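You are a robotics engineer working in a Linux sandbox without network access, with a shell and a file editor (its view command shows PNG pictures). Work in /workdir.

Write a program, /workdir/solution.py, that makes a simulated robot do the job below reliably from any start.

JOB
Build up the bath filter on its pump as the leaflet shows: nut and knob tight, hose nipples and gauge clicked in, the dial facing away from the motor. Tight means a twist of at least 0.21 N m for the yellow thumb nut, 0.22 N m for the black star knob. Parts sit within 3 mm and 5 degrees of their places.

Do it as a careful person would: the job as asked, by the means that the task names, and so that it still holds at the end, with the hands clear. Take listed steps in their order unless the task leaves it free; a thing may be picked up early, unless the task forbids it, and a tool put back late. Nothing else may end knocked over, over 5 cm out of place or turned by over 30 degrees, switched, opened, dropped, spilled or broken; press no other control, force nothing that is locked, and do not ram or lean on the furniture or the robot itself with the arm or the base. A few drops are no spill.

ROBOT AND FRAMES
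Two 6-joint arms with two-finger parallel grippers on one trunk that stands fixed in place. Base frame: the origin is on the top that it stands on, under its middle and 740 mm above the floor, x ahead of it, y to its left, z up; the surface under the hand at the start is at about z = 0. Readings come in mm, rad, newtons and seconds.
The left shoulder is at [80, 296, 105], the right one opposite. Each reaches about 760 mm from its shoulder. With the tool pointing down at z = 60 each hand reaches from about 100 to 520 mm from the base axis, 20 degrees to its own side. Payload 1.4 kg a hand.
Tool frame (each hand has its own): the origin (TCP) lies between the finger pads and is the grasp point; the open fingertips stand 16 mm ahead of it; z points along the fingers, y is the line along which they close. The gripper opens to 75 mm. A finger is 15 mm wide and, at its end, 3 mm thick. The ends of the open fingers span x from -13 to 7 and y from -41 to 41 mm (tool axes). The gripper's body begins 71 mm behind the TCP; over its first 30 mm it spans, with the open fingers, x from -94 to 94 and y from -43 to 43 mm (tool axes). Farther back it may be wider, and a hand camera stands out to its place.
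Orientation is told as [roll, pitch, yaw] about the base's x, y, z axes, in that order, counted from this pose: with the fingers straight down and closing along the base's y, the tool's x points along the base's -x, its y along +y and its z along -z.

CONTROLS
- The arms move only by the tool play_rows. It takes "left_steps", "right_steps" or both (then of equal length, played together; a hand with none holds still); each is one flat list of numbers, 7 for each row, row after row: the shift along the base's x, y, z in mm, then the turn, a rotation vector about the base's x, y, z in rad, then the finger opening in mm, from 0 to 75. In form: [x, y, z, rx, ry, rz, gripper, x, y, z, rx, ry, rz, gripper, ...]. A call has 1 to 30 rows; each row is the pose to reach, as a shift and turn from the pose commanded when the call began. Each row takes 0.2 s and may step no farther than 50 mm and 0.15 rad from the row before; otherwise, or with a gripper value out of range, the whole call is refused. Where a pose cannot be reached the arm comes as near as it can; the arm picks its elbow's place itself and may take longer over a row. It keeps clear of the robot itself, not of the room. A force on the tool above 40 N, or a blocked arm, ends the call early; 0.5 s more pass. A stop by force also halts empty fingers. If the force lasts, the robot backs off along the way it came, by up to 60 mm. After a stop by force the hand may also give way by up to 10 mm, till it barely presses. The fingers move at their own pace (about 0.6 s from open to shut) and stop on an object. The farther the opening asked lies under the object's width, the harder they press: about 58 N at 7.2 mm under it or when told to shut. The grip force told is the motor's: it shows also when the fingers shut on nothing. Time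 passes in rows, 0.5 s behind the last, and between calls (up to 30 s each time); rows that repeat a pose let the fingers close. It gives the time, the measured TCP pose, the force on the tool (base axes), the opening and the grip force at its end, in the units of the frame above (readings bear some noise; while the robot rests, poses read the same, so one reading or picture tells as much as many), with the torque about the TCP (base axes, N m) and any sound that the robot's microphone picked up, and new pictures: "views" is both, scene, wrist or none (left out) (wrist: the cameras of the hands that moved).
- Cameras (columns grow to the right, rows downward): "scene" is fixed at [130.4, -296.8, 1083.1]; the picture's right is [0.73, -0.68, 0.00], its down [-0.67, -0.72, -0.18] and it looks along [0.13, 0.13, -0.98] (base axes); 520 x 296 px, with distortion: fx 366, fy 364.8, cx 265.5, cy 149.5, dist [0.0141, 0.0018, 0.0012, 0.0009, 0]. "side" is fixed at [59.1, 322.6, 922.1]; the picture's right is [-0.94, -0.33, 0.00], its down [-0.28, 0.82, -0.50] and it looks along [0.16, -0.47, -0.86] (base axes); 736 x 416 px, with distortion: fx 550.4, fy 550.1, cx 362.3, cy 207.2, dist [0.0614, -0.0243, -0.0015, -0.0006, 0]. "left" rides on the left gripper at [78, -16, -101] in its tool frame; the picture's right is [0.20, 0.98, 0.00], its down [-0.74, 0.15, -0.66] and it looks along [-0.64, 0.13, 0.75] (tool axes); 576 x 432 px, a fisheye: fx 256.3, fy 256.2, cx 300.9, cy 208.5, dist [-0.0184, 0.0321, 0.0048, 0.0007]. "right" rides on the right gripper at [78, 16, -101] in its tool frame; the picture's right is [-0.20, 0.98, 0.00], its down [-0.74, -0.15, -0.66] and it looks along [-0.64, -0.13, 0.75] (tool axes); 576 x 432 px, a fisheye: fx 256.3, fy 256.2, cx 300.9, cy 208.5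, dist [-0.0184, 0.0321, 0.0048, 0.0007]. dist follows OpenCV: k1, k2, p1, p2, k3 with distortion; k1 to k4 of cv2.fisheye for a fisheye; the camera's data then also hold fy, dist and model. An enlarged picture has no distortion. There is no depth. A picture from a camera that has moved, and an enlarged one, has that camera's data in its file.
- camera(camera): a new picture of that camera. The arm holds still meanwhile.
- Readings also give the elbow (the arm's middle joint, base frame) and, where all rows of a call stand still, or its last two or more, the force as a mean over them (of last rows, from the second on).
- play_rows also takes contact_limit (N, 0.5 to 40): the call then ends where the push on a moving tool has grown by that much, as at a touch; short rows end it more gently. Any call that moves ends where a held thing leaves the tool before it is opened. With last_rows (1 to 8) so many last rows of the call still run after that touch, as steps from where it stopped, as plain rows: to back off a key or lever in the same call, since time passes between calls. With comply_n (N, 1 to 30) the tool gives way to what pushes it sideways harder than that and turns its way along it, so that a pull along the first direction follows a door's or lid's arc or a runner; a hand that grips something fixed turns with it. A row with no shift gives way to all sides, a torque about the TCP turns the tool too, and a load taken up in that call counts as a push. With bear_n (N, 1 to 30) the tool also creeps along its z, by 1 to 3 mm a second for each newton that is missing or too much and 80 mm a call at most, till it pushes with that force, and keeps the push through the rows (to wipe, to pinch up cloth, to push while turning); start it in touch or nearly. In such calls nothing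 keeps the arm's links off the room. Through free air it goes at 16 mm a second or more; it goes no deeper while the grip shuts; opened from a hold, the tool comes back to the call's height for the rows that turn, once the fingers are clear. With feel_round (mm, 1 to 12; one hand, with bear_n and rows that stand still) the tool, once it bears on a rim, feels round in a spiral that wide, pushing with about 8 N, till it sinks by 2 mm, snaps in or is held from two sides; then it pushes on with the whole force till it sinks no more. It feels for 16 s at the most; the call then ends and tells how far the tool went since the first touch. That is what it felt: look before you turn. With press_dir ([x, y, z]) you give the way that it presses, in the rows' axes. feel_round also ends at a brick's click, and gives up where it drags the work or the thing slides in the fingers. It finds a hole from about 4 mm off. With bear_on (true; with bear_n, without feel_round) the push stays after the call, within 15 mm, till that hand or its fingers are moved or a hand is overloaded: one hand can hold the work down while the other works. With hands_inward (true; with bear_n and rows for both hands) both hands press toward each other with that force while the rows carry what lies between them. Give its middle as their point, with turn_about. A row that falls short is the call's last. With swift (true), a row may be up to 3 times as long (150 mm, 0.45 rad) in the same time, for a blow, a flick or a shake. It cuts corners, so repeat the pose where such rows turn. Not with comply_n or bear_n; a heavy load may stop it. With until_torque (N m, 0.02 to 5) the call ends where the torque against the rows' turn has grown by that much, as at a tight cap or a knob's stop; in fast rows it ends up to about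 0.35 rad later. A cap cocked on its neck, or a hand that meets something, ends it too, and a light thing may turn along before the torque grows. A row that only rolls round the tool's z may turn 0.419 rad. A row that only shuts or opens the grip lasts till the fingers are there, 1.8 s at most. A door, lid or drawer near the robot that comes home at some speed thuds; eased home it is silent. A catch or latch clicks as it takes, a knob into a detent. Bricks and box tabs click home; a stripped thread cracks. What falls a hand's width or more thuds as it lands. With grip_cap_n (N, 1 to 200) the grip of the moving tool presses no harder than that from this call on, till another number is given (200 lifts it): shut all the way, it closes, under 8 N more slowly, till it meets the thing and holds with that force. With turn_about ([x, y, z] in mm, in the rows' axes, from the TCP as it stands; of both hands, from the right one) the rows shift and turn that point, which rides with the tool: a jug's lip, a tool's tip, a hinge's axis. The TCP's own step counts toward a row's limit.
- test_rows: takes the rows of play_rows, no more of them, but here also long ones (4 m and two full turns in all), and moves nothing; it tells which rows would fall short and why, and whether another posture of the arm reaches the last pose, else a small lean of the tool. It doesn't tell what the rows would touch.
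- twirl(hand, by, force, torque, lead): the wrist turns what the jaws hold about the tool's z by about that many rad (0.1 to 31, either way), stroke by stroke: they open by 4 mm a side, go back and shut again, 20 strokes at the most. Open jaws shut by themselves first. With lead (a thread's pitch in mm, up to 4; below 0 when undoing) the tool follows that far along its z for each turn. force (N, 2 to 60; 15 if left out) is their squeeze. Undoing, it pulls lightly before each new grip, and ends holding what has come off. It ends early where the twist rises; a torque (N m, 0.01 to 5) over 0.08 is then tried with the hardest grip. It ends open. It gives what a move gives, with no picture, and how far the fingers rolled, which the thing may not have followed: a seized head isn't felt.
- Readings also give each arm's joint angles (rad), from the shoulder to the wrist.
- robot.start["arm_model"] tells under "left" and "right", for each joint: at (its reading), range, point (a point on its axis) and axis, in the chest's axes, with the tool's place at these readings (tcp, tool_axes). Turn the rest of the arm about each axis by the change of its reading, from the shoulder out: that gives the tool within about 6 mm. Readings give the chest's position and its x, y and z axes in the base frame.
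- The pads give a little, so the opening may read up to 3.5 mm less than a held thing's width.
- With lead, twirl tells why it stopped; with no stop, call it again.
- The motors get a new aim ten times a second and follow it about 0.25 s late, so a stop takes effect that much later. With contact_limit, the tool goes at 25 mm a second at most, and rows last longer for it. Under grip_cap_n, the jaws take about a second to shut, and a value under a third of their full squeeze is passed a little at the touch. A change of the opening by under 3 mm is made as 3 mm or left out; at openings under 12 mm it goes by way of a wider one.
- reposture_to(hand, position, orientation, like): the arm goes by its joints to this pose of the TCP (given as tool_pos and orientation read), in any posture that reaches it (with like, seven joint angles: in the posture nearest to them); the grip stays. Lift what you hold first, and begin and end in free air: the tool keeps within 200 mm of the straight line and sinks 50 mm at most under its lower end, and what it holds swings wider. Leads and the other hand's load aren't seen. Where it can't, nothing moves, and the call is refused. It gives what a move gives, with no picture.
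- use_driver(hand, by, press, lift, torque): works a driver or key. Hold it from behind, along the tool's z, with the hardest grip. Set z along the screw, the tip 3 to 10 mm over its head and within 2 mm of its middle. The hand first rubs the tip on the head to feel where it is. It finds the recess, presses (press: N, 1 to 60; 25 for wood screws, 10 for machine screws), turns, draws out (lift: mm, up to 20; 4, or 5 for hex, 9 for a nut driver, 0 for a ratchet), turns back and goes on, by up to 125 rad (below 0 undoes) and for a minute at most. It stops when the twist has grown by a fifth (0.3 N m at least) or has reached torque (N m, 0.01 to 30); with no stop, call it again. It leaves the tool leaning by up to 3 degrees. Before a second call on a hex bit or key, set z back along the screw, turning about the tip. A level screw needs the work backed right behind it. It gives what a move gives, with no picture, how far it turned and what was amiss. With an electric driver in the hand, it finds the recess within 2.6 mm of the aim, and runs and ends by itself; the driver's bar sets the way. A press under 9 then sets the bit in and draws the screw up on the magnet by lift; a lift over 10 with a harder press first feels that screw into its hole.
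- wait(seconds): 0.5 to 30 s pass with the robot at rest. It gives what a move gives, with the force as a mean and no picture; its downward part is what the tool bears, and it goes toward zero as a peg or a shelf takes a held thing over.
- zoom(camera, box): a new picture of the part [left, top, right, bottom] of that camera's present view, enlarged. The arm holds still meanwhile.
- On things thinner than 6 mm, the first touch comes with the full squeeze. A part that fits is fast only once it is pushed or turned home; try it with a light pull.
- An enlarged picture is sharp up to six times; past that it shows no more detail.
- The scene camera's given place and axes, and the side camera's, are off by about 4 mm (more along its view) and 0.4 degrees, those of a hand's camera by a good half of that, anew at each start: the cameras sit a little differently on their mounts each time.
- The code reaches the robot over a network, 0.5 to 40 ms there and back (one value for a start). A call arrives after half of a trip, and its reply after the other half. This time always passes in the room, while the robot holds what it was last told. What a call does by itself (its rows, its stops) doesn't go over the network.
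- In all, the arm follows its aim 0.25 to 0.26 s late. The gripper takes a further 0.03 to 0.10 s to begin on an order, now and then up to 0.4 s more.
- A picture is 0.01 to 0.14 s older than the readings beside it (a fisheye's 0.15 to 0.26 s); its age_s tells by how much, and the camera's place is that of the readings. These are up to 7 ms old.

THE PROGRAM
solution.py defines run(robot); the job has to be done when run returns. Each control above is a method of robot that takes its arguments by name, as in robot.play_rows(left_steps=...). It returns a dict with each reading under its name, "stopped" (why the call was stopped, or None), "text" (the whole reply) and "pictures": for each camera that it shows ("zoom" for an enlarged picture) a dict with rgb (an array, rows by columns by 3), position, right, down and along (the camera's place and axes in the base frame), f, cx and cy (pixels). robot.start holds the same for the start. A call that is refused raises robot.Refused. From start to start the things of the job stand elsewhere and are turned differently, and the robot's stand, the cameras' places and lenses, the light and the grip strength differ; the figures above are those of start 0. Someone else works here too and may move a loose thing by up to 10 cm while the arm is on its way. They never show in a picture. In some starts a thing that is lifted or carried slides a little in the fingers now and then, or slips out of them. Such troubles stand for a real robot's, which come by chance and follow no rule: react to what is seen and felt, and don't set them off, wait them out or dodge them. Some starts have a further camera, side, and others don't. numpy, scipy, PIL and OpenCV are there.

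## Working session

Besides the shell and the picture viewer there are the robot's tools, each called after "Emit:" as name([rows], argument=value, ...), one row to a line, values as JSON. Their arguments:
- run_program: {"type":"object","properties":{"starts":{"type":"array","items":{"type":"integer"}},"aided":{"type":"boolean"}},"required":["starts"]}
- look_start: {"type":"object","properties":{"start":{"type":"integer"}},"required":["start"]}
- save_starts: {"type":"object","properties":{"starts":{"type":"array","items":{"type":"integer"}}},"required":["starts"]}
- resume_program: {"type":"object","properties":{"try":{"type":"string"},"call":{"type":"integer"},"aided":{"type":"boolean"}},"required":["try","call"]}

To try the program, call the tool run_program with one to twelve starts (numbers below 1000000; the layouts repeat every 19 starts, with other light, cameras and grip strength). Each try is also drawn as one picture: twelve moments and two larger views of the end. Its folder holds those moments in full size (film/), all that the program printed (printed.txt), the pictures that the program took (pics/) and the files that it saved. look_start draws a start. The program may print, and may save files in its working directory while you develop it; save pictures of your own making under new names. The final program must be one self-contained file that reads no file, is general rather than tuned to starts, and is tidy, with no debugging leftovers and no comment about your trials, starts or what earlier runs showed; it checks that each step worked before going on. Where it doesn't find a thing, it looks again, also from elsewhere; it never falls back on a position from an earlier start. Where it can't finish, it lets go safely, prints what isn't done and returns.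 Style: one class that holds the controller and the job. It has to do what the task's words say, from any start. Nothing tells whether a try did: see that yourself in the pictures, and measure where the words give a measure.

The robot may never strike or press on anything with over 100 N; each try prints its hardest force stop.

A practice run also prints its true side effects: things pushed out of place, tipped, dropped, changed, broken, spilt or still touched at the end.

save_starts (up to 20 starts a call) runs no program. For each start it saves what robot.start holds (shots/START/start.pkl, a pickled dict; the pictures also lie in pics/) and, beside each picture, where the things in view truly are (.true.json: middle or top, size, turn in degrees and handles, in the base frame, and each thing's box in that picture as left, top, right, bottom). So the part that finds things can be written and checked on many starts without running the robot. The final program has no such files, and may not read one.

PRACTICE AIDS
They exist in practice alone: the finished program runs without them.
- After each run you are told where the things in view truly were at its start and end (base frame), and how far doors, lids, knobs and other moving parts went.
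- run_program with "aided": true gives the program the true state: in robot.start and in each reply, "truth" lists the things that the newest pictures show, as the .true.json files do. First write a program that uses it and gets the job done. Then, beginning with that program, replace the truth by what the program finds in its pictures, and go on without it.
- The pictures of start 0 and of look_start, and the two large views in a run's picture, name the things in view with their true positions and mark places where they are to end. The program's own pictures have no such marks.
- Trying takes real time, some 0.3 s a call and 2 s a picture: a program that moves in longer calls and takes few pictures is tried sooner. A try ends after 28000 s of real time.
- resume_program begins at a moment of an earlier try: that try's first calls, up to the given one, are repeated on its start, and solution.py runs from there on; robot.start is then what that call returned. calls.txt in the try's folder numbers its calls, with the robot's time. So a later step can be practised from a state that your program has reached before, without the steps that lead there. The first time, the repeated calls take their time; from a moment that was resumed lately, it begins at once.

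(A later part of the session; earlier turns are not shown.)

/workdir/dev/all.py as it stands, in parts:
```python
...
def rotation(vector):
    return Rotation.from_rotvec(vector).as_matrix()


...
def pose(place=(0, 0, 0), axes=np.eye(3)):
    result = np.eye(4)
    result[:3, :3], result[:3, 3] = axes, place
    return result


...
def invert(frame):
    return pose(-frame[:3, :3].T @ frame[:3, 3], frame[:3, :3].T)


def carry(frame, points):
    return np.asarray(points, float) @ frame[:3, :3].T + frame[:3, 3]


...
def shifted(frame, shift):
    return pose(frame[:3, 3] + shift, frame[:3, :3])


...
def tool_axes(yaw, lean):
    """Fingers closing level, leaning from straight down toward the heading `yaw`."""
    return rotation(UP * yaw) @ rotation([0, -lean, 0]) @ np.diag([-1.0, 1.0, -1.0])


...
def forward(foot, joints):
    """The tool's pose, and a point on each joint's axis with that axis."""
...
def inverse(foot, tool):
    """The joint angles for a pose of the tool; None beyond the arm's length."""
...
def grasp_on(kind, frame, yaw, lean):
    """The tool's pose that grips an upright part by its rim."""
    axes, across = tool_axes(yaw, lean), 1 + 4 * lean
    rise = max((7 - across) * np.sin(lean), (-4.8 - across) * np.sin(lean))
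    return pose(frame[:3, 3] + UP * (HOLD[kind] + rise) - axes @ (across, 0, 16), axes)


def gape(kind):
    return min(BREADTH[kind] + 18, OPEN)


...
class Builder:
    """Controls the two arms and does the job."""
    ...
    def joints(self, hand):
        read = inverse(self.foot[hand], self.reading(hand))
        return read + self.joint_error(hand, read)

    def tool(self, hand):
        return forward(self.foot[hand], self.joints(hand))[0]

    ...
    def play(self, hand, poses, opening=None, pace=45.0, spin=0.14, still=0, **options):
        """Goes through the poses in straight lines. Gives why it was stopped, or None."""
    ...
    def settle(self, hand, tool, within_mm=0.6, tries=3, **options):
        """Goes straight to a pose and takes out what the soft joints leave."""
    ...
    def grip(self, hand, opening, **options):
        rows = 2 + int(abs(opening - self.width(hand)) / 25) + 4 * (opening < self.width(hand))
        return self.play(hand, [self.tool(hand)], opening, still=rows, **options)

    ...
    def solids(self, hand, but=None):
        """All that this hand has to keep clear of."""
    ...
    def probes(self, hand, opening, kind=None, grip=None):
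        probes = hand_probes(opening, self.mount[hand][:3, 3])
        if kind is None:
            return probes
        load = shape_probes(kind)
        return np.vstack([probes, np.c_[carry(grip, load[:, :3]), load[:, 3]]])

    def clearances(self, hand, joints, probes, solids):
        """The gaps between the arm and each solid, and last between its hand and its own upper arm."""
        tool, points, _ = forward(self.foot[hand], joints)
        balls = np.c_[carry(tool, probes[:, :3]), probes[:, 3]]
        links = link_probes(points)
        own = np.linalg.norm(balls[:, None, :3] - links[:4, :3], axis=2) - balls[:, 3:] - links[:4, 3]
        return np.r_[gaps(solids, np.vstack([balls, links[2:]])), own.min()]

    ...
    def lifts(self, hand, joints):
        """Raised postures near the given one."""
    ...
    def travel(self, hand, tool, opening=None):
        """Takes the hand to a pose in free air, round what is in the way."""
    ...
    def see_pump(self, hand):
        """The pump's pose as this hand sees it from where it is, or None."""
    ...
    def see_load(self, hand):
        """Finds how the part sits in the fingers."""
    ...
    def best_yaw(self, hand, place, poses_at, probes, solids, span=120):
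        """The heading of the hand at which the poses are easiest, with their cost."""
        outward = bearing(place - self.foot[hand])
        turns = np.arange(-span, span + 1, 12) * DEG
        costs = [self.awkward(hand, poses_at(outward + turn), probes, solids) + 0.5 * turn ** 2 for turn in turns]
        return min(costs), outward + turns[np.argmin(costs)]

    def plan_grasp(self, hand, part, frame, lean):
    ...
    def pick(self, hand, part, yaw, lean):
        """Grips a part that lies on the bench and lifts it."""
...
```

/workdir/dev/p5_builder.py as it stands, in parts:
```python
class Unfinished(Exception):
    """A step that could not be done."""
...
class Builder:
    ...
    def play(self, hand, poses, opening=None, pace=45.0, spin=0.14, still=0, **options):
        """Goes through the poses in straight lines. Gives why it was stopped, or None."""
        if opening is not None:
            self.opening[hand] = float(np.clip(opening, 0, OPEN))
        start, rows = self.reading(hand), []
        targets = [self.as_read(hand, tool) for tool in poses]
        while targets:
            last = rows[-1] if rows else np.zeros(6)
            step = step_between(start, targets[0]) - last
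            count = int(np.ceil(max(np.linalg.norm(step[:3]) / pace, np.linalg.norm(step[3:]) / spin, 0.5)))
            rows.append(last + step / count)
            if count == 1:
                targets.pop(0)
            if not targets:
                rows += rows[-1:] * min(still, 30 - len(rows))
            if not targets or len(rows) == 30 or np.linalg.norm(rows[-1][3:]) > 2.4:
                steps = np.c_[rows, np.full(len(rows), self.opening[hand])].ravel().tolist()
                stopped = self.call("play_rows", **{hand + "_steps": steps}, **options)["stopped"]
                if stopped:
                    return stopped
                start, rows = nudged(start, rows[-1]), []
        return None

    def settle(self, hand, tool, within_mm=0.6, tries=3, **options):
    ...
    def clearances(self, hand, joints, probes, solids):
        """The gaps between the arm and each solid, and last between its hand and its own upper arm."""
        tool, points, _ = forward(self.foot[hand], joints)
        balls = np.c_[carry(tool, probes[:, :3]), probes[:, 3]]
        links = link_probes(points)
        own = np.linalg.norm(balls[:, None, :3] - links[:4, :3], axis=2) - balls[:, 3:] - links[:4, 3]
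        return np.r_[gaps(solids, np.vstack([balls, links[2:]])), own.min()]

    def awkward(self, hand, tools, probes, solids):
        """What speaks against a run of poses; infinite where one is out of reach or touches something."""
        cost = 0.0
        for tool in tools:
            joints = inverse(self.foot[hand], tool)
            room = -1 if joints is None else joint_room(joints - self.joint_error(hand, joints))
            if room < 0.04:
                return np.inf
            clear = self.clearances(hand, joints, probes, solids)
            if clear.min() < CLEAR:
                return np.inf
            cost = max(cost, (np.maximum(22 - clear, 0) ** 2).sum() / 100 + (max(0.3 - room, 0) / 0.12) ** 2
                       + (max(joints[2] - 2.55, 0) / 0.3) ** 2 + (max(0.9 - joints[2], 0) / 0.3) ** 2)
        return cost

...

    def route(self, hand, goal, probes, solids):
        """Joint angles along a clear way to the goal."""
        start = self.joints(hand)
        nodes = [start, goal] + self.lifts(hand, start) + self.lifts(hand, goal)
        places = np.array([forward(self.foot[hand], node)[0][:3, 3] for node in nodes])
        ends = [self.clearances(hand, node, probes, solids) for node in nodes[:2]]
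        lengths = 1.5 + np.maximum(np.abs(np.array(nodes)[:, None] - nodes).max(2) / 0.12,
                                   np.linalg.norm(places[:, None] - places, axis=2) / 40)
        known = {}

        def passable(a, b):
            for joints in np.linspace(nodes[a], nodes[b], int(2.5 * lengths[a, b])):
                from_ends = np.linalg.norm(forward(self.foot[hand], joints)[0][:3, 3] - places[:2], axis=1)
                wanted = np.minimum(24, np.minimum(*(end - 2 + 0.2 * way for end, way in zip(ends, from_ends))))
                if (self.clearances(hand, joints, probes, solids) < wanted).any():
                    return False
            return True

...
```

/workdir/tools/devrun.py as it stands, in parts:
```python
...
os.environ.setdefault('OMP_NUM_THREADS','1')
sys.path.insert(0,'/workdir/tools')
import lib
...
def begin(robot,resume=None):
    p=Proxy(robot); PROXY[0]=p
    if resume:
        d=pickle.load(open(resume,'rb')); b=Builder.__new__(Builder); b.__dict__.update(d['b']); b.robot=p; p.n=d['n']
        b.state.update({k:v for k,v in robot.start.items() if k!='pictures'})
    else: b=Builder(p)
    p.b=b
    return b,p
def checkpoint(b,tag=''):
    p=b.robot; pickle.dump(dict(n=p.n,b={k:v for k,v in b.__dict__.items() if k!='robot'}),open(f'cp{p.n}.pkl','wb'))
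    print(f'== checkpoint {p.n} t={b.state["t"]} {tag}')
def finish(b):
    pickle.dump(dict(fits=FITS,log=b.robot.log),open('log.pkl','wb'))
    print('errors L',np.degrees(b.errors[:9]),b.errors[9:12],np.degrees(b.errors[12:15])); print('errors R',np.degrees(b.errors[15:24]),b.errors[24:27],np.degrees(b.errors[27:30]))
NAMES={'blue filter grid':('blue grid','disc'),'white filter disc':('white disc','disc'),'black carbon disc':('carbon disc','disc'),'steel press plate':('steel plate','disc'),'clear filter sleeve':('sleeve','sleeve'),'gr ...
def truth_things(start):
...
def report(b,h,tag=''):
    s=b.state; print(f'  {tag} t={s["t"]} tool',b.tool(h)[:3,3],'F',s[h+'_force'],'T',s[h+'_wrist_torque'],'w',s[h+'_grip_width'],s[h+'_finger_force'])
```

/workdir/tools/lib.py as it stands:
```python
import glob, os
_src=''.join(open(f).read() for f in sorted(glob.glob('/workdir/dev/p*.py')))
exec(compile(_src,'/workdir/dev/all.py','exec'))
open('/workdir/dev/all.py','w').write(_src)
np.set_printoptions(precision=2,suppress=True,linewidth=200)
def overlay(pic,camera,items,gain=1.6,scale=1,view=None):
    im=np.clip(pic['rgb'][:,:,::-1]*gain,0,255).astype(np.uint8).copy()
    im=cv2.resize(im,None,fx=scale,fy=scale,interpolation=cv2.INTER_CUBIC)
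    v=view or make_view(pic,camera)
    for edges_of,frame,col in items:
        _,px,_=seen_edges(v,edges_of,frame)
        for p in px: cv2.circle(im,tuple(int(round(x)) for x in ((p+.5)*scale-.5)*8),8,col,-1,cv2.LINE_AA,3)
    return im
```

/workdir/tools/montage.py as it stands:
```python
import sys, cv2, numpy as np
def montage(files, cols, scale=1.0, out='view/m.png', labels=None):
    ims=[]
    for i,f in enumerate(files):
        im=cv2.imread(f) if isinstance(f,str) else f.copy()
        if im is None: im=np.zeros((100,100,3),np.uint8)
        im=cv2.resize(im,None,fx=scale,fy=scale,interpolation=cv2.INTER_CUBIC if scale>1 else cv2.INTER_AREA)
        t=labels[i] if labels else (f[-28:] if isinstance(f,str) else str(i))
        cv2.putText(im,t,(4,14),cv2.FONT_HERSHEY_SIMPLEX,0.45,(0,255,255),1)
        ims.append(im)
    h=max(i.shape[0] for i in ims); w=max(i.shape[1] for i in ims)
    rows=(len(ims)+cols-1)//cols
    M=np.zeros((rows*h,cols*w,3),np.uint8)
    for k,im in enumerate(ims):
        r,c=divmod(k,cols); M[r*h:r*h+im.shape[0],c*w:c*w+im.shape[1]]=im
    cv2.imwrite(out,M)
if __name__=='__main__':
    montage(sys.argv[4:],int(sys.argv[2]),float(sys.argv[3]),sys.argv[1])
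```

Emit:
run_program(starts=[12])

```text
start 12: the program ran to its end; ended at 104 s after 94 calls; force stops 0; side effects: none; picture: runs/008_start12/film.png
truly, at the start (base frame, mm): blue filter grid middle [317.0, 189.0, 4.0], turned 49.0 degrees; white filter disc middle [234.0, 88.0, 4.0], turned 102.0 degrees; blue filter grid middle [91.0, -128.0, 4.0], turned 2.0 degrees; black carbon disc middle [365.0, 1.0, 4.0], turned 90.0 degrees; blue filter grid middle [193.0, -38.0, 4.0], turned 47.0 degrees; steel press plate middle [189.0, -165.0, 4.0], turned -141.0 degrees; clear filter sleeve middle [422.0, -277.0, 40.0], turned 170.0 degrees; grey filter lid middle [340.0, -349.0, 7.0], turned 2.0 degrees; yellow thumb nut middle [100.0, -484.0, 7.0], turned 107.0 degrees; black star knob middle [162.0, -394.0, 15.0], turned -65.0 degrees; red hose nipple middle [416.0, -401.0, 9.0], turned 67.0 degrees; blue hose nipple middle [214.0, -252.0, 9.0], turned 175.0 degrees; pressure gauge middle [527.0, -516.0, 10.0], turned -72.0 degrees; filter leaflet middle [575.0, -175.0, 133.0], turned -88.0 degrees; fittings holder middle [278.0, -555.0, 12.0], turned -90.0 degrees; green lens middle [328.0, -713.0, 23.0], turned -90.0 degrees
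truly, at the end (base frame, mm): blue filter grid middle [317.0, 189.0, 4.0], turned 49.0 degrees; white filter disc middle [284.0, -201.0, 68.0], turned 61.0 degrees; blue filter grid middle [91.0, -128.0, 4.0], turned 2.0 degrees; black carbon disc middle [365.0, 1.0, 4.0], turned 90.0 degrees; blue filter grid middle [284.0, -200.0, 60.0], turned 9.0 degrees; steel press plate middle [189.0, -165.0, 4.0], turned -141.0 degrees; clear filter sleeve middle [422.0, -277.0, 40.0], turned 170.0 degrees; grey filter lid middle [340.0, -349.0, 7.0], turned 2.0 degrees; yellow thumb nut middle [100.0, -484.0, 7.0], turned 107.0 degrees; black star knob middle [162.0, -394.0, 15.0], turned -65.0 degrees; red hose nipple middle [416.0, -401.0, 9.0], turned 67.0 degrees; blue hose nipple middle [214.0, -252.0, 9.0], turned 175.0 degrees; pressure gauge middle [527.0, -516.0, 10.0], turned -72.0 degrees; filter leaflet middle [575.0, -175.0, 133.0], turned -88.0 degrees; fittings holder middle [278.0, -555.0, 12.0], turned -90.0 degrees
p  step [-0.3   0.39  0.09] [-0.04 -0.03  0.12] sup 0.99 n 253 sur 1.1
   [71] fit25 see_load white disc step [ 0.39 -0.16 -0.47] [ 0.57  0.07 -0.16] sup 0.65 n 108 sur 1.1
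  rel [[ -0.     0.01   1.  ]
 [ -0.08  -0.78 160.31]]
   [75] fit26 see_pump  step [-0.18  0.66  0.11] [-0.04 -0.03  0.15] sup 1.00 n 254 sur 1.4
   [76] fit27 see_load white disc step [-0.29  0.41  0.62] [ 0.76 -0.01 -0.19] sup 0.61 n 109 sur 1.6
  rel [[ -0.01   0.01   1.  ]
 [  0.88   0.68 155.9 ]]
   [80] fit28 see_pump  step [-0.04 -0.45 -0.04] [ 0.07 -0.02 -0.13] sup 1.00 n 254 sur 1.2
  rel [[  0.     0.     1.  ]
 [ -0.53   1.06 155.83]]
  z=140 t=91.6 tool [ 277.91 -200.65  158.22] F [0.1, 1.5, 0.7] T [-0.03, 0.02, -0.01] w 42.9 23.1
     rel [[ -0.     0.     1.  ]
 [  0.68   0.09 139.21]]
  z=125 t=93.1 tool [ 277.2  -200.38  143.63] F [1.1, 0.1, -1.1] T [0.0, 0.02, 0.02] w 42.9 23.1
     rel [[  0.     0.     1.  ]
 [ -0.08   0.29 124.62]]
   [83] fit29 see_pump  step [-0.71  0.55 -0.12] [ 0.01 -0.03  0.03] sup 1.00 n 249 sur 1.3
   [84] fit30 see_load white disc step [ 0.38  0.07 -0.28] [-1.15 -0.07  0.32] sup 0.66 n 108 sur 1.8
  seen [[  0.01  -0.02   1.  ]
 [  0.19  -0.93 124.88]]
  z=118 t=94.9 tool [ 277.24 -199.94  138.37] F [1.0, -0.5, 1.7] T [-0.01, 0.0, -0.01] w 42.9 23.2
     rel [[  0.    -0.01   1.  ]
 [ -0.32   0.39 119.53]]
  z=112 t=96.2 tool [ 277.04 -199.72  130.05] F [2.1, -0.2, 1.2] T [-0.02, 0.02, 0.04] w 42.9 22.8
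     rel [[ -0.     0.01   1.  ]
 [ -0.5    0.41 111.2 ]]
   [87] fit31 see_pump  step [-0.58  0.55 -0.13] [-0.05 -0.05  0.09] sup 1.00 n 247 sur 1.3
   [88] fit32 see_load white disc step [-0.16  0.06 -0.09] [-0.3  -0.07  0.08] sup 0.62 n 108 sur 0.5
  seen [[  0.    -0.     1.  ]
 [  0.22  -0.71 111.43]]
  z=105 t=97.9 tool [ 277.43 -200.29  123.57] F [-0.2, -0.2, 1.9] T [0.01, -0.01, 0.0] w 42.9 23.1
     rel [[ -0.    -0.     1.  ]
 [ -0.    -0.05 104.85]]
  z=90 t=99.5 tool [ 277.91 -200.67  109.78] F [1.1, 1.1, 1.2] T [-0.03, 0.02, -0.01] w 42.9 23.0
     rel [[ 0.   -0.    1.  ]
 [ 0.46 -0.4  91.06]]
  z=70 t=101.2 tool [ 277.78 -200.29   89.08] F [-1.1, 0.0, 1.9] T [0.0, 0.03, -0.05] w 42.9 22.8
     rel [[ 0.   -0.    1.  ]
 [ 0.32 -0.03 70.36]]
   [94] fit33 see_pump  step [-0.06 -0.08  0.05] [-0.01 -0.01  0.05] sup 0.98 n 254 sur 0.4
== checkpoint 94 t=104.4 white disc
errors L [0. 0. 0. 0. 0. 0. 0. 0. 0.] [0. 0. 0.] [0. 0. 0.]
errors R [-0.8  -0.04  0.19  1.72 -1.56 -0.22  0.01 -0.02  0.17] [ 3.42  0.39 -2.38] [ 0.03 -0.13  0.03]
```

```bash
cd /workdir && head -75 runs/008_start12/printed.txt; cd runs/008_start12; python3 ../../tools/montage.py ../../view/m.png 4 0.75 f000.jpg f001.jpg f004.jpg f005.jpg f006.jpg f007.jpg f008.jpg f014.jpg f019.jpg f021.jpg f032.jpg f033.jpg
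```

```text
   [2] fit0 see_fingers  step [-3.52 -0.29  2.71] [-0.01 -0.13 -0.04] sup 0.98 n 126 sur 2.0
True
   [3] fit1 see_pump  step [8.5  1.12 2.38] [-0.48 -2.08 -0.32] sup 0.99 n 256 sur 1.7
   [5] fit2 see_pump  step [1.65 2.74 0.02] [ 0.23 -0.44  0.18] sup 1.00 n 172 sur 1.8
   [7] fit3 see_pump  step [ 0.54 -1.27 -0.45] [-0.07  0.04 -0.21] sup 0.94 n 142 sur 1.6
== checkpoint 7 t=12.5 calibrated
pick [193. -38.   0.] 2.4964000000000395 63.08612038092305 0.11332178115844727
   [9] fit4 see_loose blue grid step [-8.55  2.09  0.31] [-0.14  0.16  1.38] sup 0.59 n 141 sur 1.2
   [12] fit5 see_loose blue grid step [ 0.38 -0.19  0.36] [-0.08  0.12  0.57] sup 0.69 n 139 sur 0.9
   [18] fit6 see_load blue grid step [ 0.99 -0.47  0.15] [-0.13 -0.96  0.05] sup 0.68 n 110 sur 1.5
True
   t=27.1 tool [185.94 -36.31  39.54] F [0.3, -1.5, -1.9] T [0.05, -0.02, 0.02] w 44.9 24.3
[[-0.47 -0.85 -0.25  4.09]
 [-0.88  0.48  0.   -0.47]
 [ 0.12  0.22 -0.97 19.05]
 [ 0.    0.    0.    1.  ]]
place 0.2983695654252724 25.0036869578042
   [20] fit7 see_pump  step [-0.93  0.09 -0.1 ] [-0.04 -0.08  0.11] sup 0.97 n 256 sur 1.4
   [21] fit8 see_load blue grid step [-0.32  0.55  0.22] [ 0.04  0.01 -0.02] sup 0.66 n 109 sur 1.0
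  rel [[ -0.01   0.     1.  ]
 [  2.9    0.07 176.64]]
   [25] fit9 see_pump  step [-0.82  0.3  -0.12] [-0.03 -0.06  0.06] sup 1.00 n 256 sur 1.2
   [26] fit10 see_load blue grid step [-0.32  0.01  0.73] [ 0.14 -0.28 -0.03] sup 0.60 n 109 sur 0.8
  rel [[ -0.01  -0.     1.  ]
 [  0.5    0.44 159.37]]
   [30] fit11 see_pump  step [-0.03 -0.83 -0.1 ] [ 0.05 -0.05 -0.18] sup 1.00 n 256 sur 1.6
   [31] fit12 see_load blue grid step [-0.45 -0.3  -0.18] [-0.21 -0.04  0.06] sup 0.64 n 108 sur 0.8
  rel [[ -0.    -0.01   1.  ]
 [  0.4    0.58 156.39]]
   [35] fit13 see_pump  step [-0.15 -0.46 -0.06] [ 0.02 -0.04 -0.12] sup 1.00 n 256 sur 1.0
  rel [[  0.    -0.     1.  ]
 [  0.37  -0.32 156.39]]
  z=140 t=44.0 tool [ 273.83 -200.02  159.98] F [2.2, 1.5, 1.3] T [-0.01, 0.03, 0.03] w 44.9 24.8
     rel [[  0.    -0.     1.  ]
 [ -0.57  -0.06 140.08]]
  z=125 t=45.5 tool [ 274.91 -200.02  144.28] F [2.2, 1.3, 1.2] T [0.01, 0.0, -0.01] w 44.9 24.9
     rel [[  0.    -0.     1.  ]
 [  0.51  -0.07 124.38]]
   [38] fit14 see_pump  step [-0.42 -0.48  0.05] [ 0.01 -0.05 -0.09] sup 0.99 n 250 sur 1.1
   [39] fit15 see_load blue grid step [0.09 0.25 0.15] [ 0.19 -0.15 -0.06] sup 0.63 n 109 sur 0.6
  seen [[ -0.     0.     1.  ]
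 [  0.68   0.2  124.12]]
  z=118 t=47.3 tool [ 274.06 -200.35  138.48] F [1.8, 0.7, 1.7] T [-0.07, 0.07, -0.01] w 44.9 25.3
     rel [[ -0.     0.     1.  ]
 [ -0.49  -0.19 118.42]]
  z=112 t=48.6 tool [ 274.85 -200.13  132.53] F [-0.3, 0.3, 1.6] T [-0.05, 0.02, 0.02] w 44.9 25.0
     rel [[  0.    -0.     1.  ]
 [  0.22   0.05 112.45]]
   [42] fit16 see_pump  step [-0.33 -0.66 -0.22] [ 0.05 -0.01 -0.13] sup 1.00 n 247 sur 1.3
   [43] fit17 see_load blue grid step [ 0.3  -0.28 -1.05] [-0.11  1.85  0.04] sup 0.80 n 107 sur 1.6
  seen [[  0.03   0.01   1.  ]
 [  0.12  -0.02 113.58]]
  z=105 t=50.3 tool [ 274.21 -199.6   123.73] F [2.3, 1.3, 1.5] T [0.0, 0.07, 0.02] w 44.9 24.8
     rel [[  0.01   0.     1.  ]
 [ -0.33   0.3  104.64]]
  z=90 t=51.9 tool [ 274.49 -200.47  107.84] F [1.4, 0.7, 1.6] T [-0.02, -0.01, -0.02] w 44.9 25.4
     rel [[-0.   -0.    1.  ]
 [ 0.13 -0.47 88.77]]
  z=70 t=53.6 tool [ 274.48 -199.72   90.94] F [0.2, 0.0, 1.4] T [-0.02, 0.02, 0.01] w 44.9 25.3
     rel [[-0.   -0.    1.  ]
 [ 0.1   0.24 71.87]]
   [49] fit18 see_pump  step [ 0.15 -0.63 -0.04] [ 0.02 -0.01 -0.11] sup 0.99 n 254 sur 1.1
== checkpoint 49 t=56.8 blue grid
pick [234.  88.   0.] 2.4964000000000213 65.84597856953324 0.06183648109436035
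   [52] fit19 see_loose white disc step [-5.78  4.52  1.68] [ 0.15 -0.09 -2.26] sup 0.40 n 141 sur 1.1
   [56] fit20 see_loose white disc step [-1.33  0.75  1.02] [ 0.04 -0.01 -1.5 ] sup 0.54 n 137 sur 1.1
   [62] fit21 see_load white disc step [ 1.87 -0.32 -0.62] [-0.27 -0.88  0.07] sup 0.66 n 110 sur 2.3
True
   t=73.3 tool [227.16  89.78  39.  ] F [1.6, 3.1, 0.2] T [0.02, 0.0, -0.02] w 42.9 22.6
[[-0.33 -0.91 -0.24  5.11]
 [-0.94  0.34  0.   -0.32]
 [ 0.08  0.23 -0.97 18.42]
 [ 0.    0.    0.    1.  ]]
place 0.3368179491722995 24.843856810678275
   [65] fit22 see_pump  step [ 0.17 -0.55  0.03] [-0.   -0.02 -0.04] sup 0.98 n 256 sur 0.8
```

View /workdir/view/m.png

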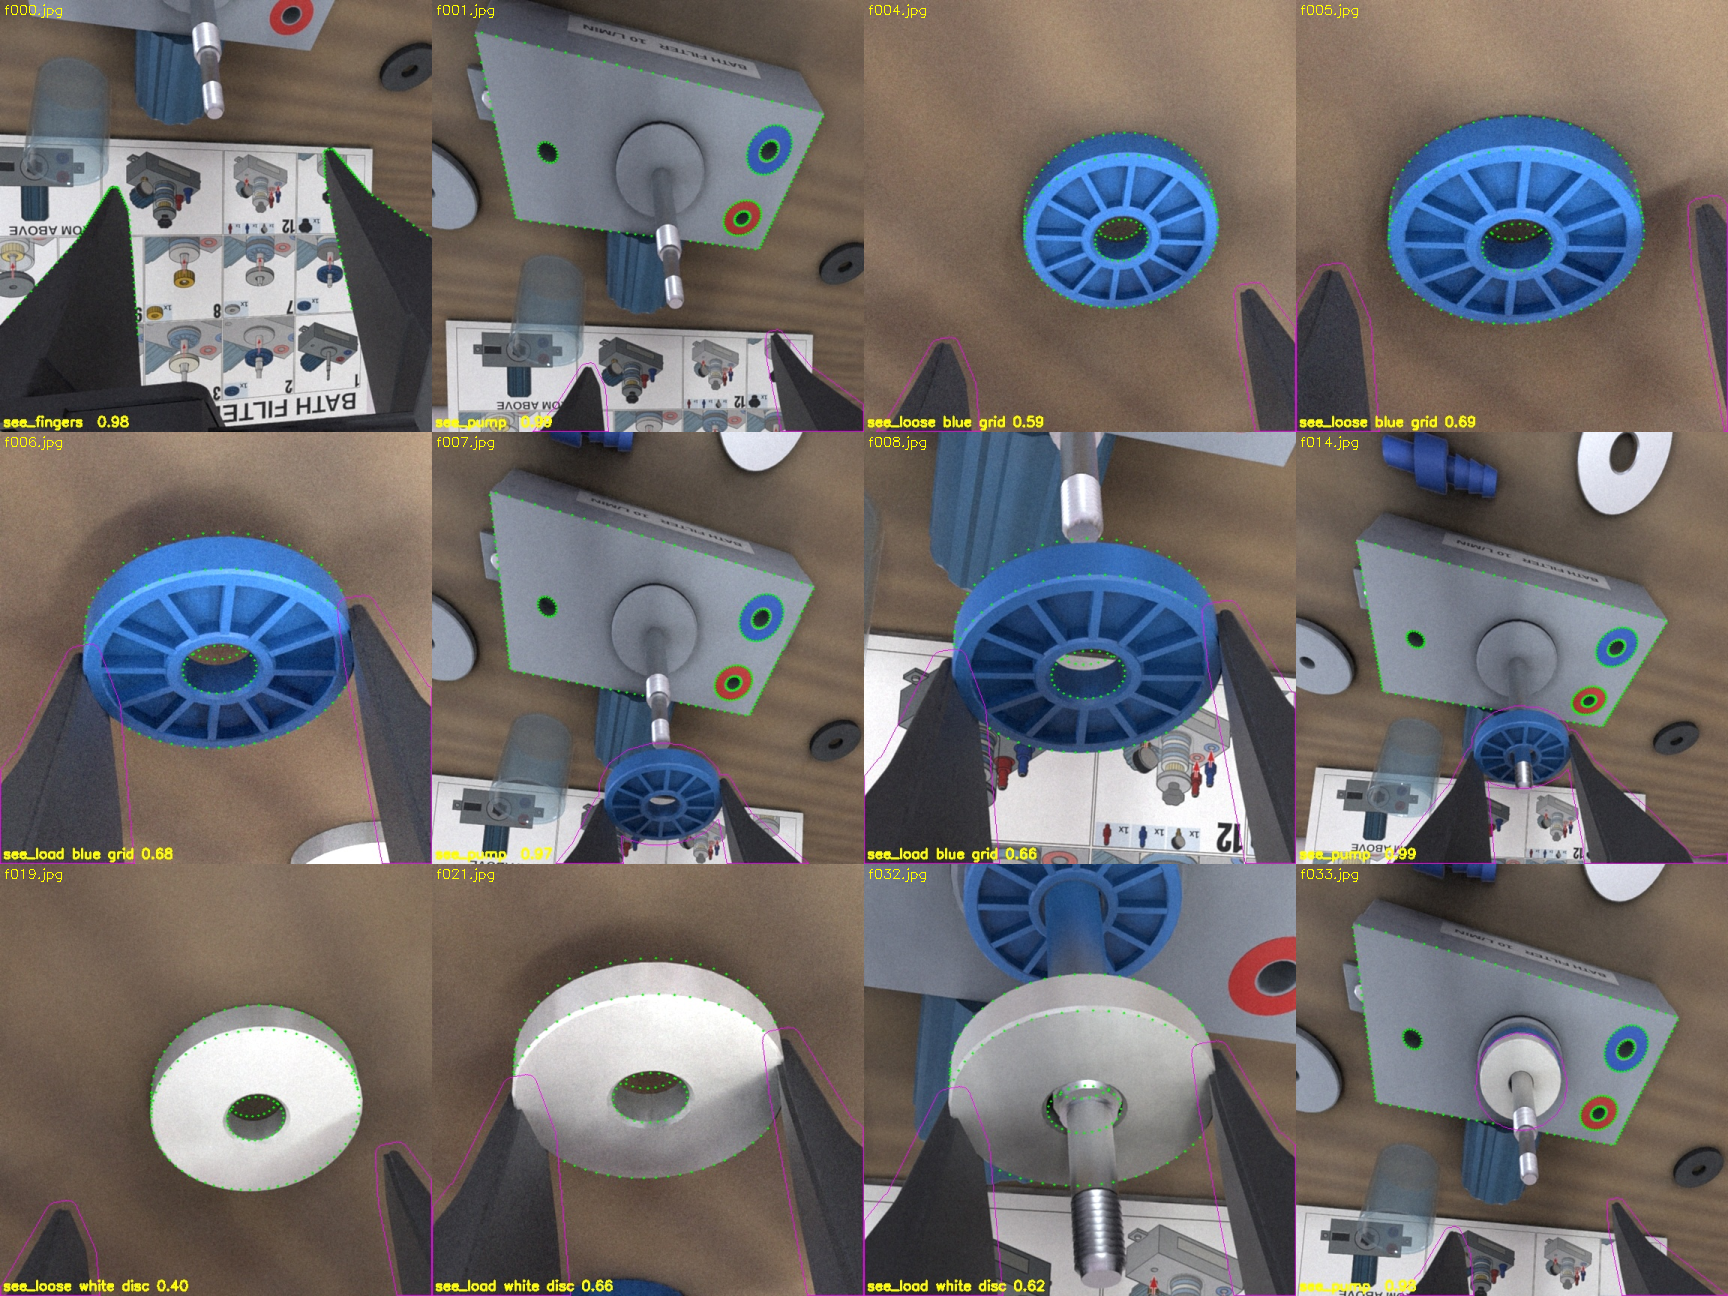

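```bash
cd /workdir && cat > tools/exp.py <<'EOF'
from devrun import *
def tool_for(part,pump,z,yaw,xy=(0,0)):
    foot=carry(part.grip,(0,0,0)); up=part.grip[:3,2]
    axes=tool_axes(yaw,np.arctan2(-up[0],-up[2]))
    axes=rotation(np.cross(axes@up,pump[:3,2]))@axes
    return pose(carry(pump,(*xy,z))-axes@foot,axes)
def rel(b,h,part,pump,tag='rel'):
    r=invert(pump)@b.tool(h)@part.grip; print('    ',tag,r[:3,3],'tilt',np.degrees(r[:2,2]))
def above(b,h,part,zs=(175,158,156),low=90,yaw=None):
    if yaw is None:
        cost,yaw=b.best_yaw(h,b.pump[:3,3],lambda y:[tool_for(part,b.pump,z,y) for z in(zs[0],low)],b.probes(h,gape(part.kind)),b.solids(h))
        print('place',cost,np.degrees(yaw))
    b.travel(h,tool_for(part,b.pump,zs[0],yaw))
    for z in zs[1:]:
        pump=b.see_pump(h); b.see_load(h); rel(b,h,part,pump)
        b.settle(h,tool_for(part,pump,z,yaw),0.5)
    pump=b.see_pump(h); rel(b,h,part,pump)
    return pump,yaw
def get(b,h,name,leans):
    part=min((q for q in b.parts if q.name==name and not q.fitted),key=lambda q:abs(np.linalg.norm(q.pose[:3,3]-b.foot[h])-300))
    for lean in leans:
        cost,yaw=b.plan_grasp(h,part,part.pose,lean*DEG)
        if cost<np.inf: break
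    print('pick',name,part.pose[:3,3],cost,np.degrees(yaw),lean)
    print(b.pick(h,part,yaw,lean*DEG)); report(b,h)
    return part
def leave(b,h,part,z,rise):
    b.grip(h,gape(part.kind)); part.pose=b.pump@pose((0,0,z)); b.load[h]=None; part.fitted=True
    b.play(h,[shifted(b.tool(h),UP*rise)],pace=25,still=2)
EOF
cat > solution.py <<'EOF'
import sys; sys.path.insert(0,'/workdir/tools')
from exp import *
def run(robot):
    b,p=begin(robot,'/workdir/runs/008_start12/cp94.pkl'); h='right'
    for q,z in zip(sorted([q for q in b.parts if q.fitted],key=lambda q:q.name),(56,64)): q.pose=b.pump@pose((0,0,z))
    try:
        for name,z in(('blue grid',72),('carbon disc',80),('blue grid',88),('steel plate',96)):
            part=get(b,h,name,(15,22,30,38))
            pump,yaw=above(b,h,part,(165,156),z+3)
            for zz in (125,108,z+1):
                b.play(h,[tool_for(part,pump,zz,yaw)],pace=8,still=2); report(b,h,f'z={zz}'); rel(b,h,part,pump)
            leave(b,h,part,z,165-z); checkpoint(b,name)
        part=get(b,h,'nut',(15,22,30))
        pump,yaw=above(b,h,part,(165,156),104)
        checkpoint(b,'nut above')
        for zz in (140,126,122,120,118,116,114,112):
            b.play(h,[tool_for(part,pump,zz,yaw)],pace=5,still=3); report(b,h,f'z={zz}'); rel(b,h,part,pump)
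            if zz in(126,118,112):
                p2=b.see_pump(h); b.see_load(h); rel(b,h,part,p2,'seen'); checkpoint(b,f'nut {zz}')
    finally: finish(b)
EOF
```

```text
(no output)
```

Emit:
resume_program(try="008_start12", call=94)

```text
start 12: the program crashed; ended at 164 s after 45 calls; force stops 0; side effects: none; picture: runs/009_start12/film.png
truly, at the start (base frame, mm): blue filter grid middle [317.0, 189.0, 4.0], turned 49.0 degrees; white filter disc middle [234.0, 88.0, 4.0], turned 102.0 degrees; blue filter grid middle [91.0, -128.0, 4.0], turned 2.0 degrees; black carbon disc middle [365.0, 1.0, 4.0], turned 90.0 degrees; blue filter grid middle [193.0, -38.0, 4.0], turned 47.0 degrees; steel press plate middle [189.0, -165.0, 4.0], turned -141.0 degrees; clear filter sleeve middle [422.0, -277.0, 40.0], turned 170.0 degrees; grey filter lid middle [340.0, -349.0, 7.0], turned 2.0 degrees; yellow thumb nut middle [100.0, -484.0, 7.0], turned 107.0 degrees; black star knob middle [162.0, -394.0, 15.0], turned -65.0 degrees; red hose nipple middle [416.0, -401.0, 9.0], turned 67.0 degrees; blue hose nipple middle [214.0, -252.0, 9.0], turned 175.0 degrees; pressure gauge middle [527.0, -516.0, 10.0], turned -72.0 degrees; filter leaflet middle [575.0, -175.0, 133.0], turned -88.0 degrees; fittings holder middle [278.0, -555.0, 12.0], turned -90.0 degrees; green lens middle [328.0, -713.0, 23.0], turned -90.0 degrees
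truly, at the end (base frame, mm): blue filter grid middle [317.0, 189.0, 4.0], turned 49.0 degrees; white filter disc middle [284.0, -201.0, 68.0], turned 61.0 degrees; blue filter grid middle [283.0, -201.0, 76.0], turned -29.0 degrees; black carbon disc middle [282.0, -200.0, 84.0], turned 69.0 degrees; blue filter grid middle [284.0, -200.0, 60.0], turned 9.0 degrees; steel press plate middle [189.0, -165.0, 4.0], turned -141.0 degrees; clear filter sleeve middle [422.0, -277.0, 40.0], turned 170.0 degrees; grey filter lid middle [340.0, -349.0, 7.0], turned 2.0 degrees; yellow thumb nut middle [100.0, -484.0, 7.0], turned 107.0 degrees; black star knob middle [162.0, -394.0, 15.0], turned -65.0 degrees; red hose nipple middle [416.0, -401.0, 9.0], turned 67.0 degrees; blue hose nipple middle [214.0, -252.0, 9.0], turned 175.0 degrees; pressure gauge middle [527.0, -516.0, 10.0], turned -72.0 degrees; filter leaflet middle [575.0, -175.0, 133.0], turned -88.0 degrees; fittings holder middle [278.0, -555.0, 12.0], turned -90.0 degrees
ep [-5.16  1.58 -0.57] [-0.05  0.09  1.52] sup 0.64 n 140 sur 0.9
   [121] fit7 see_loose carbon disc step [-0.64  1.18  0.02] [0.02 0.03 1.59] sup 0.68 n 139 sur 0.6
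   [127] fit8 see_load carbon disc step [0.28 0.11 0.24] [ 0.01 -0.69 -0.01] sup 0.62 n 107 sur 0.6
True
   t=148.0 tool [358.53   3.89  40.54] F [-0.6, -1.2, -1.0] T [0.05, 0.0, 0.03] w 44.2 26.3
place 0.42251147997655386 24.756464298211935
   [129] fit9 see_pump  step [ 0.17 -0.02 -0.07] [-0.02 -0.03  0.01] sup 1.00 n 255 sur 0.4
   [130] fit10 see_load carbon disc step [-0.65 -0.04  1.19] [ 0.31 -0.33 -0.07] sup 0.55 n 107 sur 1.4
     rel [  0.22   0.88 165.18] tilt [-0.52  0.06]
   [134] fit11 see_pump  step [-0.02 -0.26  0.02] [ 0.01 -0.02 -0.03] sup 1.00 n 254 sur 0.4
     rel [ -0.14  -0.32 155.67] tilt [0.06 0.04]
  z=125 t=157.4 tool [ 274.99 -201.79  145.58] F [1.4, 0.9, 2.6] T [0.02, 0.02, -0.02] w 44.2 25.9
     rel [ -0.37  -0.68 125.07] tilt [0.01 0.14]
  z=108 t=158.9 tool [ 276.39 -200.83  129.56] F [0.1, 0.8, 0.6] T [-0.01, 0.02, -0.02] w 44.2 26.1
     rel [  1.04   0.32 109.06] tilt [-0.1   0.08]
  z=81 t=160.6 tool [ 275.74 -200.73  101.05] F [2.9, 1.6, 1.1] T [0.0, 0.0, -0.01] w 44.2 26.0
     rel [ 0.42  0.53 80.56] tilt [-0.19 -0.26]
== checkpoint 139 t=163.7 carbon disc
pick blue grid [317. 189.   0.] 3.000929034745912 62.27527361443844 22
errors L [0. 0. 0. 0. 0. 0. 0. 0. 0.] [0. 0. 0.] [0. 0. 0.]
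errors R [-0.9   0.05  0.17  1.73 -1.54 -0.22 -0.   -0.02  0.16] [ 3.47  0.38 -2.37] [ 0.03 -0.15  0.03]
Traceback (most recent call last):
  File "solution.py", line 8, in run
    part=get(b,h,name,(15,22,30,38))
  File "/workdir/tools/exp.py", line 25, in get
    print(b.pick(h,part,yaw,lean*DEG)); report(b,h)
          ~~~~~~^^^^^^^^^^^^^^^^^^^^^
  File "/workdir/dev/all.py", line 936, in pick
    self.travel(hand, shifted(grasp_on(kind, part.pose, yaw, lean), UP * (over + 25)), gape(kind))
    ~~~~~~~~~~~^^^^^^^^^^^^^^^^^^^^^^^^^^^^^^^^^^^^^^^^^^^^^^^^^^^^^^^^^^^^^^^^^^^^^^^^^^^^^^^^^^^
  File "/workdir/dev/all.py", line 777, in travel
    way = self.route(hand, inverse(self.foot[hand], tool), probes, self.solids(hand))
  File "/workdir/dev/all.py", line 759, in route
    raise Unfinished("no clear way for the arm")
lib.Unfinished: no clear way for the arm
```

```bash
cd /workdir && cat > /tmp/d1.py <<'EOF'
import sys; sys.path.insert(0,'/workdir/tools')
from devrun import *
d=pickle.load(open('/workdir/runs/009_start12/cp139.pkl','rb')); b=Builder.__new__(Builder); b.__dict__.update(d['b']); h='right'
part=[q for q in b.parts if q.name=='blue grid' and not q.fitted][0]
goal=shifted(grasp_on('disc',part.pose,62.27*DEG,22*DEG),UP*31.8); q=inverse(b.foot[h],goal); print(q)
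pr=b.probes(h,64); S=b.solids(h)
for n in [b.joints(h),q]+b.lifts(h,b.joints(h))+b.lifts(h,q):
    c=b.clearances(h,n,pr,S); print(forward(b.foot[h],n)[0][:3,3],n,np.argsort(c)[:3],np.sort(c)[:3])
print(len(c))
EOF
python3 /tmp/d1.py
```

```text
[1.09 1.11 0.43 1.22 0.   0.  ]
[ 274.74 -201.36  185.53] [ 0.42 -0.17  1.72  1.34 -0.01 -0.01] [ 5 17 16] [37.08 37.56 59.  ]
[315.31 185.78  50.46] [1.09 1.11 0.43 1.22 0.   0.  ] [56 55 57] [18.38 22.28 24.99]
[ 274.74 -201.36  275.53] [ 0.43 -0.35  1.54  1.34 -0.   -0.  ] [ 5 58 17] [ 31.15  85.3  114.43]
[ 274.74 -201.36  355.53] [ 0.43 -0.37  1.29  1.37 -0.   -0.  ] [ 5 58  4] [ 30.19 103.44 158.19]
[ 287.18 -195.64  215.  ] [ 0.43 -0.34  1.78  1.18 -0.    0.  ] [ 5 17 58] [31.58 59.29 83.93]
[ 287.18 -195.64  215.  ] [ 0.43 -0.34  1.78  1.18 -0.    0.  ] [ 5 17 58] [31.58 59.29 83.93]
[ 287.18 -195.64  290.  ] [ 0.43 -0.53  1.72  1.07 -0.   -0.  ] [ 5 58 17] [ 21.22 108.97 131.18]
[ 287.18 -195.64  330.  ] [ 0.43 -0.51  1.59  1.1  -0.   -0.  ] [ 5 58  4] [ 22.13 120.88 150.16]
[315.31 185.78 140.46] [1.09 0.6  1.11 0.7  0.   0.  ] [ 5 57 56] [27.16 31.91 50.62]
[315.31 185.78 220.46] [1.09 0.41 1.23 0.52 0.   0.  ] [ 5 48 47] [30.15 36.08 44.46]
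[246.09  54.08 215.  ] [ 1.09  0.23  1.25  1.14 -0.    0.  ] [ 5  1 46] [ 35.57 117.68 127.19]
[185.61 -61.   215.  ] [ 1.09 -0.27  1.73  1.15 -0.    0.  ] [ 5 58  1] [ 34.37  94.   107.68]
[246.09  54.08 290.  ] [ 1.09 -0.01  1.37  0.91 -0.   -0.  ] [ 5  1 46] [ 38.99 117.79 155.32]
[190.26 -52.15 330.  ] [ 1.09 -0.42  1.56  1.05 -0.    0.  ] [ 5  1 58] [ 27.42 107.69 134.87]
59
```

```bash
cd /workdir && python3 - <<'EOF'
s=open('dev/p5_builder.py').read()
s=s.replace("np.vstack([balls, links[2:]])","np.vstack([balls, links[3:]])")
s=s.replace('''    def route(self, hand, goal, probes, solids):
        """Joint angles along a clear way to the goal."""''','''    def route(self, hand, goal, probes, solids, margin):
        """Joint angles along a way to the goal that keeps the margin, or None."""''')
s=s.replace('''                wanted = np.minimum(24, np.minimum(*(end - 2 + 0.2 * way for end, way in zip(ends, from_ends))))''',
'''                wanted = np.minimum(margin, np.minimum(*(end - 2 + margin * way / 120
                                                         for end, way in zip(ends, from_ends))))''')
s=s.replace('''                raise Unfinished("no clear way for the arm")
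''','''                return None
''')
s=s.replace('''            way = self.route(hand, inverse(self.foot[hand], tool), probes, self.solids(hand))
''','''            ways = (self.route(hand, inverse(self.foot[hand], tool), probes, self.solids(hand), margin)
                    for margin in (24, 15, 8))
            way = next((way for way in ways if way is not None), None)
            if way is None:
                raise Unfinished(f"there is no clear way for the {hand} arm")
''')
s=s.replace("(max(0.9 - joints[2], 0) / 0.3) ** 2","(max(0.9 - joints[2], 0) / 0.15) ** 2")
open('dev/p5_builder.py','w').write(s)
s=open('solution.py').read()
s=s.replace("008_start12/cp94","009_start12/cp139").replace("('blue grid',72),('carbon disc',80),","")
s=s.replace("    for q,z in zip(sorted([q for q in b.parts if q.fitted],key=lambda q:q.name),(56,64)): q.pose=b.pump@pose((0,0,z))\n","")
s=s.replace("    try:\n","    try:\n        b.travel('left',forward(b.foot['left'],[0,-0.9,2.1,1.2,0,0])[0])\n").replace("(15,22,30,38)","(15,30,38)")
open('solution.py','w').write(s)
EOF
grep -n "resum" runs/009_start12/printed.txt | head -3; head -3 runs/009_start12/calls.txt; tail -2 runs/009_start12/calls.txt
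```

```text
1 2.5 s play_rows
2 2.5 s zoom
3 3.4 s zoom
138 161.9 s play_rows
139 163.7 s play_rows
```

Emit:
resume_program(try="009_start12", call=139)

```text
start 12: the program crashed; ended at 246 s after 56 calls; force stops 0; side effects: bf nut is still touched; picture: runs/010_start12/film.png
truly, at the start (base frame, mm): blue filter grid middle [317.0, 189.0, 4.0], turned 49.0 degrees; white filter disc middle [234.0, 88.0, 4.0], turned 102.0 degrees; blue filter grid middle [91.0, -128.0, 4.0], turned 2.0 degrees; black carbon disc middle [365.0, 1.0, 4.0], turned 90.0 degrees; blue filter grid middle [193.0, -38.0, 4.0], turned 47.0 degrees; steel press plate middle [189.0, -165.0, 4.0], turned -141.0 degrees; clear filter sleeve middle [422.0, -277.0, 40.0], turned 170.0 degrees; grey filter lid middle [340.0, -349.0, 7.0], turned 2.0 degrees; yellow thumb nut middle [100.0, -484.0, 7.0], turned 107.0 degrees; black star knob middle [162.0, -394.0, 15.0], turned -65.0 degrees; red hose nipple middle [416.0, -401.0, 9.0], turned 67.0 degrees; blue hose nipple middle [214.0, -252.0, 9.0], turned 175.0 degrees; pressure gauge middle [527.0, -516.0, 10.0], turned -72.0 degrees; filter leaflet middle [575.0, -175.0, 133.0], turned -88.0 degrees; fittings holder middle [278.0, -555.0, 12.0], turned -90.0 degrees; green lens middle [328.0, -713.0, 23.0], turned -90.0 degrees
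truly, at the end (base frame, mm): blue filter grid middle [282.0, -200.0, 92.0], turned 11.0 degrees; white filter disc middle [283.0, -201.0, 68.0], turned 61.0 degrees; blue filter grid middle [282.0, -201.0, 76.0], turned -29.0 degrees; black carbon disc middle [282.0, -200.0, 84.0], turned 69.0 degrees; blue filter grid middle [284.0, -200.0, 60.0], turned 9.0 degrees; steel press plate middle [283.0, -201.0, 100.0], turned -107.0 degrees; clear filter sleeve middle [422.0, -277.0, 40.0], turned 170.0 degrees; grey filter lid middle [340.0, -349.0, 7.0], turned 2.0 degrees; yellow thumb nut middle [290.0, -268.0, 171.0], turned 114.0 degrees; black star knob middle [162.0, -394.0, 15.0], turned -65.0 degrees; red hose nipple middle [416.0, -401.0, 9.0], turned 67.0 degrees; blue hose nipple middle [214.0, -252.0, 9.0], turned 175.0 degrees; pressure gauge middle [527.0, -516.0, 10.0], turned -72.0 degrees; filter leaflet middle [575.0, -175.0, 133.0], turned -88.0 degrees; fittings holder middle [278.0, -555.0, 12.0], turned -90.0 degrees
.21] [ 0.05 -0.   -0.11] sup 1.00 n 250 sur 1.0
     rel [  0.72  -0.17 156.31] tilt [ 0.04 -0.2 ]
  z=125 t=222.4 tool [ 275.87 -201.34  144.62] F [2.5, 0.9, 0.5] T [-0.02, 0.01, 0.04] w 45.1 24.1
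     rel [ -0.4   -0.05 125.32] tilt [0.15 0.09]
  z=108 t=223.9 tool [ 276.03 -201.08  127.37] F [2.6, 0.5, 1.0] T [0.01, 0.05, -0.01] w 45.1 24.4
     rel [ -0.14   0.2  108.08] tilt [-0.15  0.07]
  z=97 t=225.3 tool [ 276.49 -201.49  116.19] F [0.0, 0.0, 0.6] T [0.02, 0.01, -0.01] w 45.1 24.5
     rel [ 0.28 -0.24 96.9 ] tilt [0.   0.15]
== checkpoint 184 t=228.1 steel plate
pick nut [ 100. -484.    0.] 2.0477298168985723 -101.73522627210761 15
   [186] fit12 see_loose nut step [-10.46  -3.03   0.22] [-0.02 -0.01 -1.38] sup 0.51 n 117 sur 1.0
   [188] fit13 see_loose nut step [-0.05  1.6   0.27] [ 0.03 -0.01  5.9 ] sup 0.42 n 115 sur 1.1
   [192] fit14 see_load nut step [ 2.55  0.7  -4.52] [ 0.81 -1.19 -0.23] sup 0.72 n 72 sur 5.7
   [192] fit15 see_load nut step [ 4.13  1.1  -6.37] [ 0.56 -0.13 -0.16] sup 0.79 n 71 sur 2.9
True
   t=240.1 tool [  88.7  -484.71   44.86] F [1.9, 0.9, -1.4] T [-0.01, 0.0, -0.02] w 29.9 20.7
place inf -95.33275211099028
   [193] TEXT right hand out of reach, approached as far as the arm can: row 17 (row 17: joint 4 at its end (1 is at the shoulder); short by 19.0 mm and 0.035 rad)
   [194] TEXT right hand out of reach, approached as far as the arm can: row 1 (row 1: joint 4 at its end (1 is at the shoulder); short by 11.0 mm and 0.017 rad)
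   [195] TEXT right hand out of reach, approached as far as the arm can: row 1 (row 1: joint 4 at its end (1 is at the shoulder); short by 19.0 mm and 0.035 rad)
errors L [0. 0. 0. 0. 0. 0. 0. 0. 0.] [0. 0. 0.] [0. 0. 0.]
errors R [-1.01  0.37 -0.22  1.75 -1.56 -0.14 -0.02  0.01  0.11] [ 3.67  0.44 -2.35] [ 0.06 -0.21  0.02]
Traceback (most recent call last):
  File "solution.py", line 14, in run
    pump,yaw=above(b,h,part,(165,156),104)
             ~~~~~^^^^^^^^^^^^^^^^^^^^^^^^
  File "/workdir/tools/exp.py", line 13, in above
    b.travel(h,tool_for(part,b.pump,zs[0],yaw))
    ~~~~~~~~^^^^^^^^^^^^^^^^^^^^^^^^^^^^^^^^^^^
  File "/workdir/dev/all.py", line 791, in travel
    raise Unfinished(f"the {hand} arm is held up: {stopped}")
lib.Unfinished: the right arm is held up: None
```

```bash
cd /workdir/runs/010_start12; grep fit printed.txt; python3 ../../tools/montage.py ../../view/m.png 4 0.75 f000.jpg f002.jpg f006.jpg f008.jpg f012.jpg f013.jpg f014.jpg f015.jpg
```

```text
   [142] fit0 see_loose blue grid step [-1.7   3.28  0.53] [-0.07  0.05 -0.23] sup 0.37 n 139 sur 0.9
   [144] fit1 see_loose blue grid step [-1.9   1.3   0.67] [-0.36  0.08  1.85] sup 0.68 n 133 sur 2.4
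   [150] fit2 see_load blue grid step [ 1.25 -0.27 -0.39] [-0.22 -1.92  0.13] sup 0.61 n 105 sur 2.1
   [152] fit3 see_pump  step [0.81 0.01 0.22] [ 0.11 -0.06 -0.13] sup 1.00 n 250 sur 1.4
   [153] fit4 see_load blue grid step [ 0.91  0.27 -0.61] [-0.05  0.37  0.03] sup 0.79 n 103 sur 1.1
   [157] fit5 see_pump  step [ 0.55 -0.26  0.18] [ 0.09 -0.01 -0.13] sup 1.00 n 249 sur 1.4
   [164] fit6 see_loose steel plate step [-6.45  2.5  -0.06] [-0.06 -0.17  0.22] sup 0.80 n 140 sur 1.2
   [166] fit7 see_loose steel plate step [ 0.64  0.07 -0.65] [0.03 0.15 3.29] sup 0.55 n 139 sur 1.3
   [172] fit8 see_load steel plate step [0.58 0.52 0.51] [ 0.58 -0.16 -0.18] sup 0.64 n 107 sur 1.6
   [174] fit9 see_pump  step [ 0.09  0.06 -0.09] [ 0.01  0.   -0.  ] sup 1.00 n 250 sur 0.2
   [175] fit10 see_load steel plate step [ 0.05 -0.48  0.3 ] [ 0.08  0.18 -0.  ] sup 0.63 n 108 sur 0.8
   [179] fit11 see_pump  step [ 0.01 -0.35 -0.21] [ 0.05 -0.   -0.11] sup 1.00 n 250 sur 1.0
   [186] fit12 see_loose nut step [-10.46  -3.03   0.22] [-0.02 -0.01 -1.38] sup 0.51 n 117 sur 1.0
   [188] fit13 see_loose nut step [-0.05  1.6   0.27] [ 0.03 -0.01  5.9 ] sup 0.42 n 115 sur 1.1
   [192] fit14 see_load nut step [ 2.55  0.7  -4.52] [ 0.81 -1.19 -0.23] sup 0.72 n 72 sur 5.7
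   [192] fit15 see_load nut step [ 4.13  1.1  -6.37] [ 0.56 -0.13 -0.16] sup 0.79 n 71 sur 2.9
```

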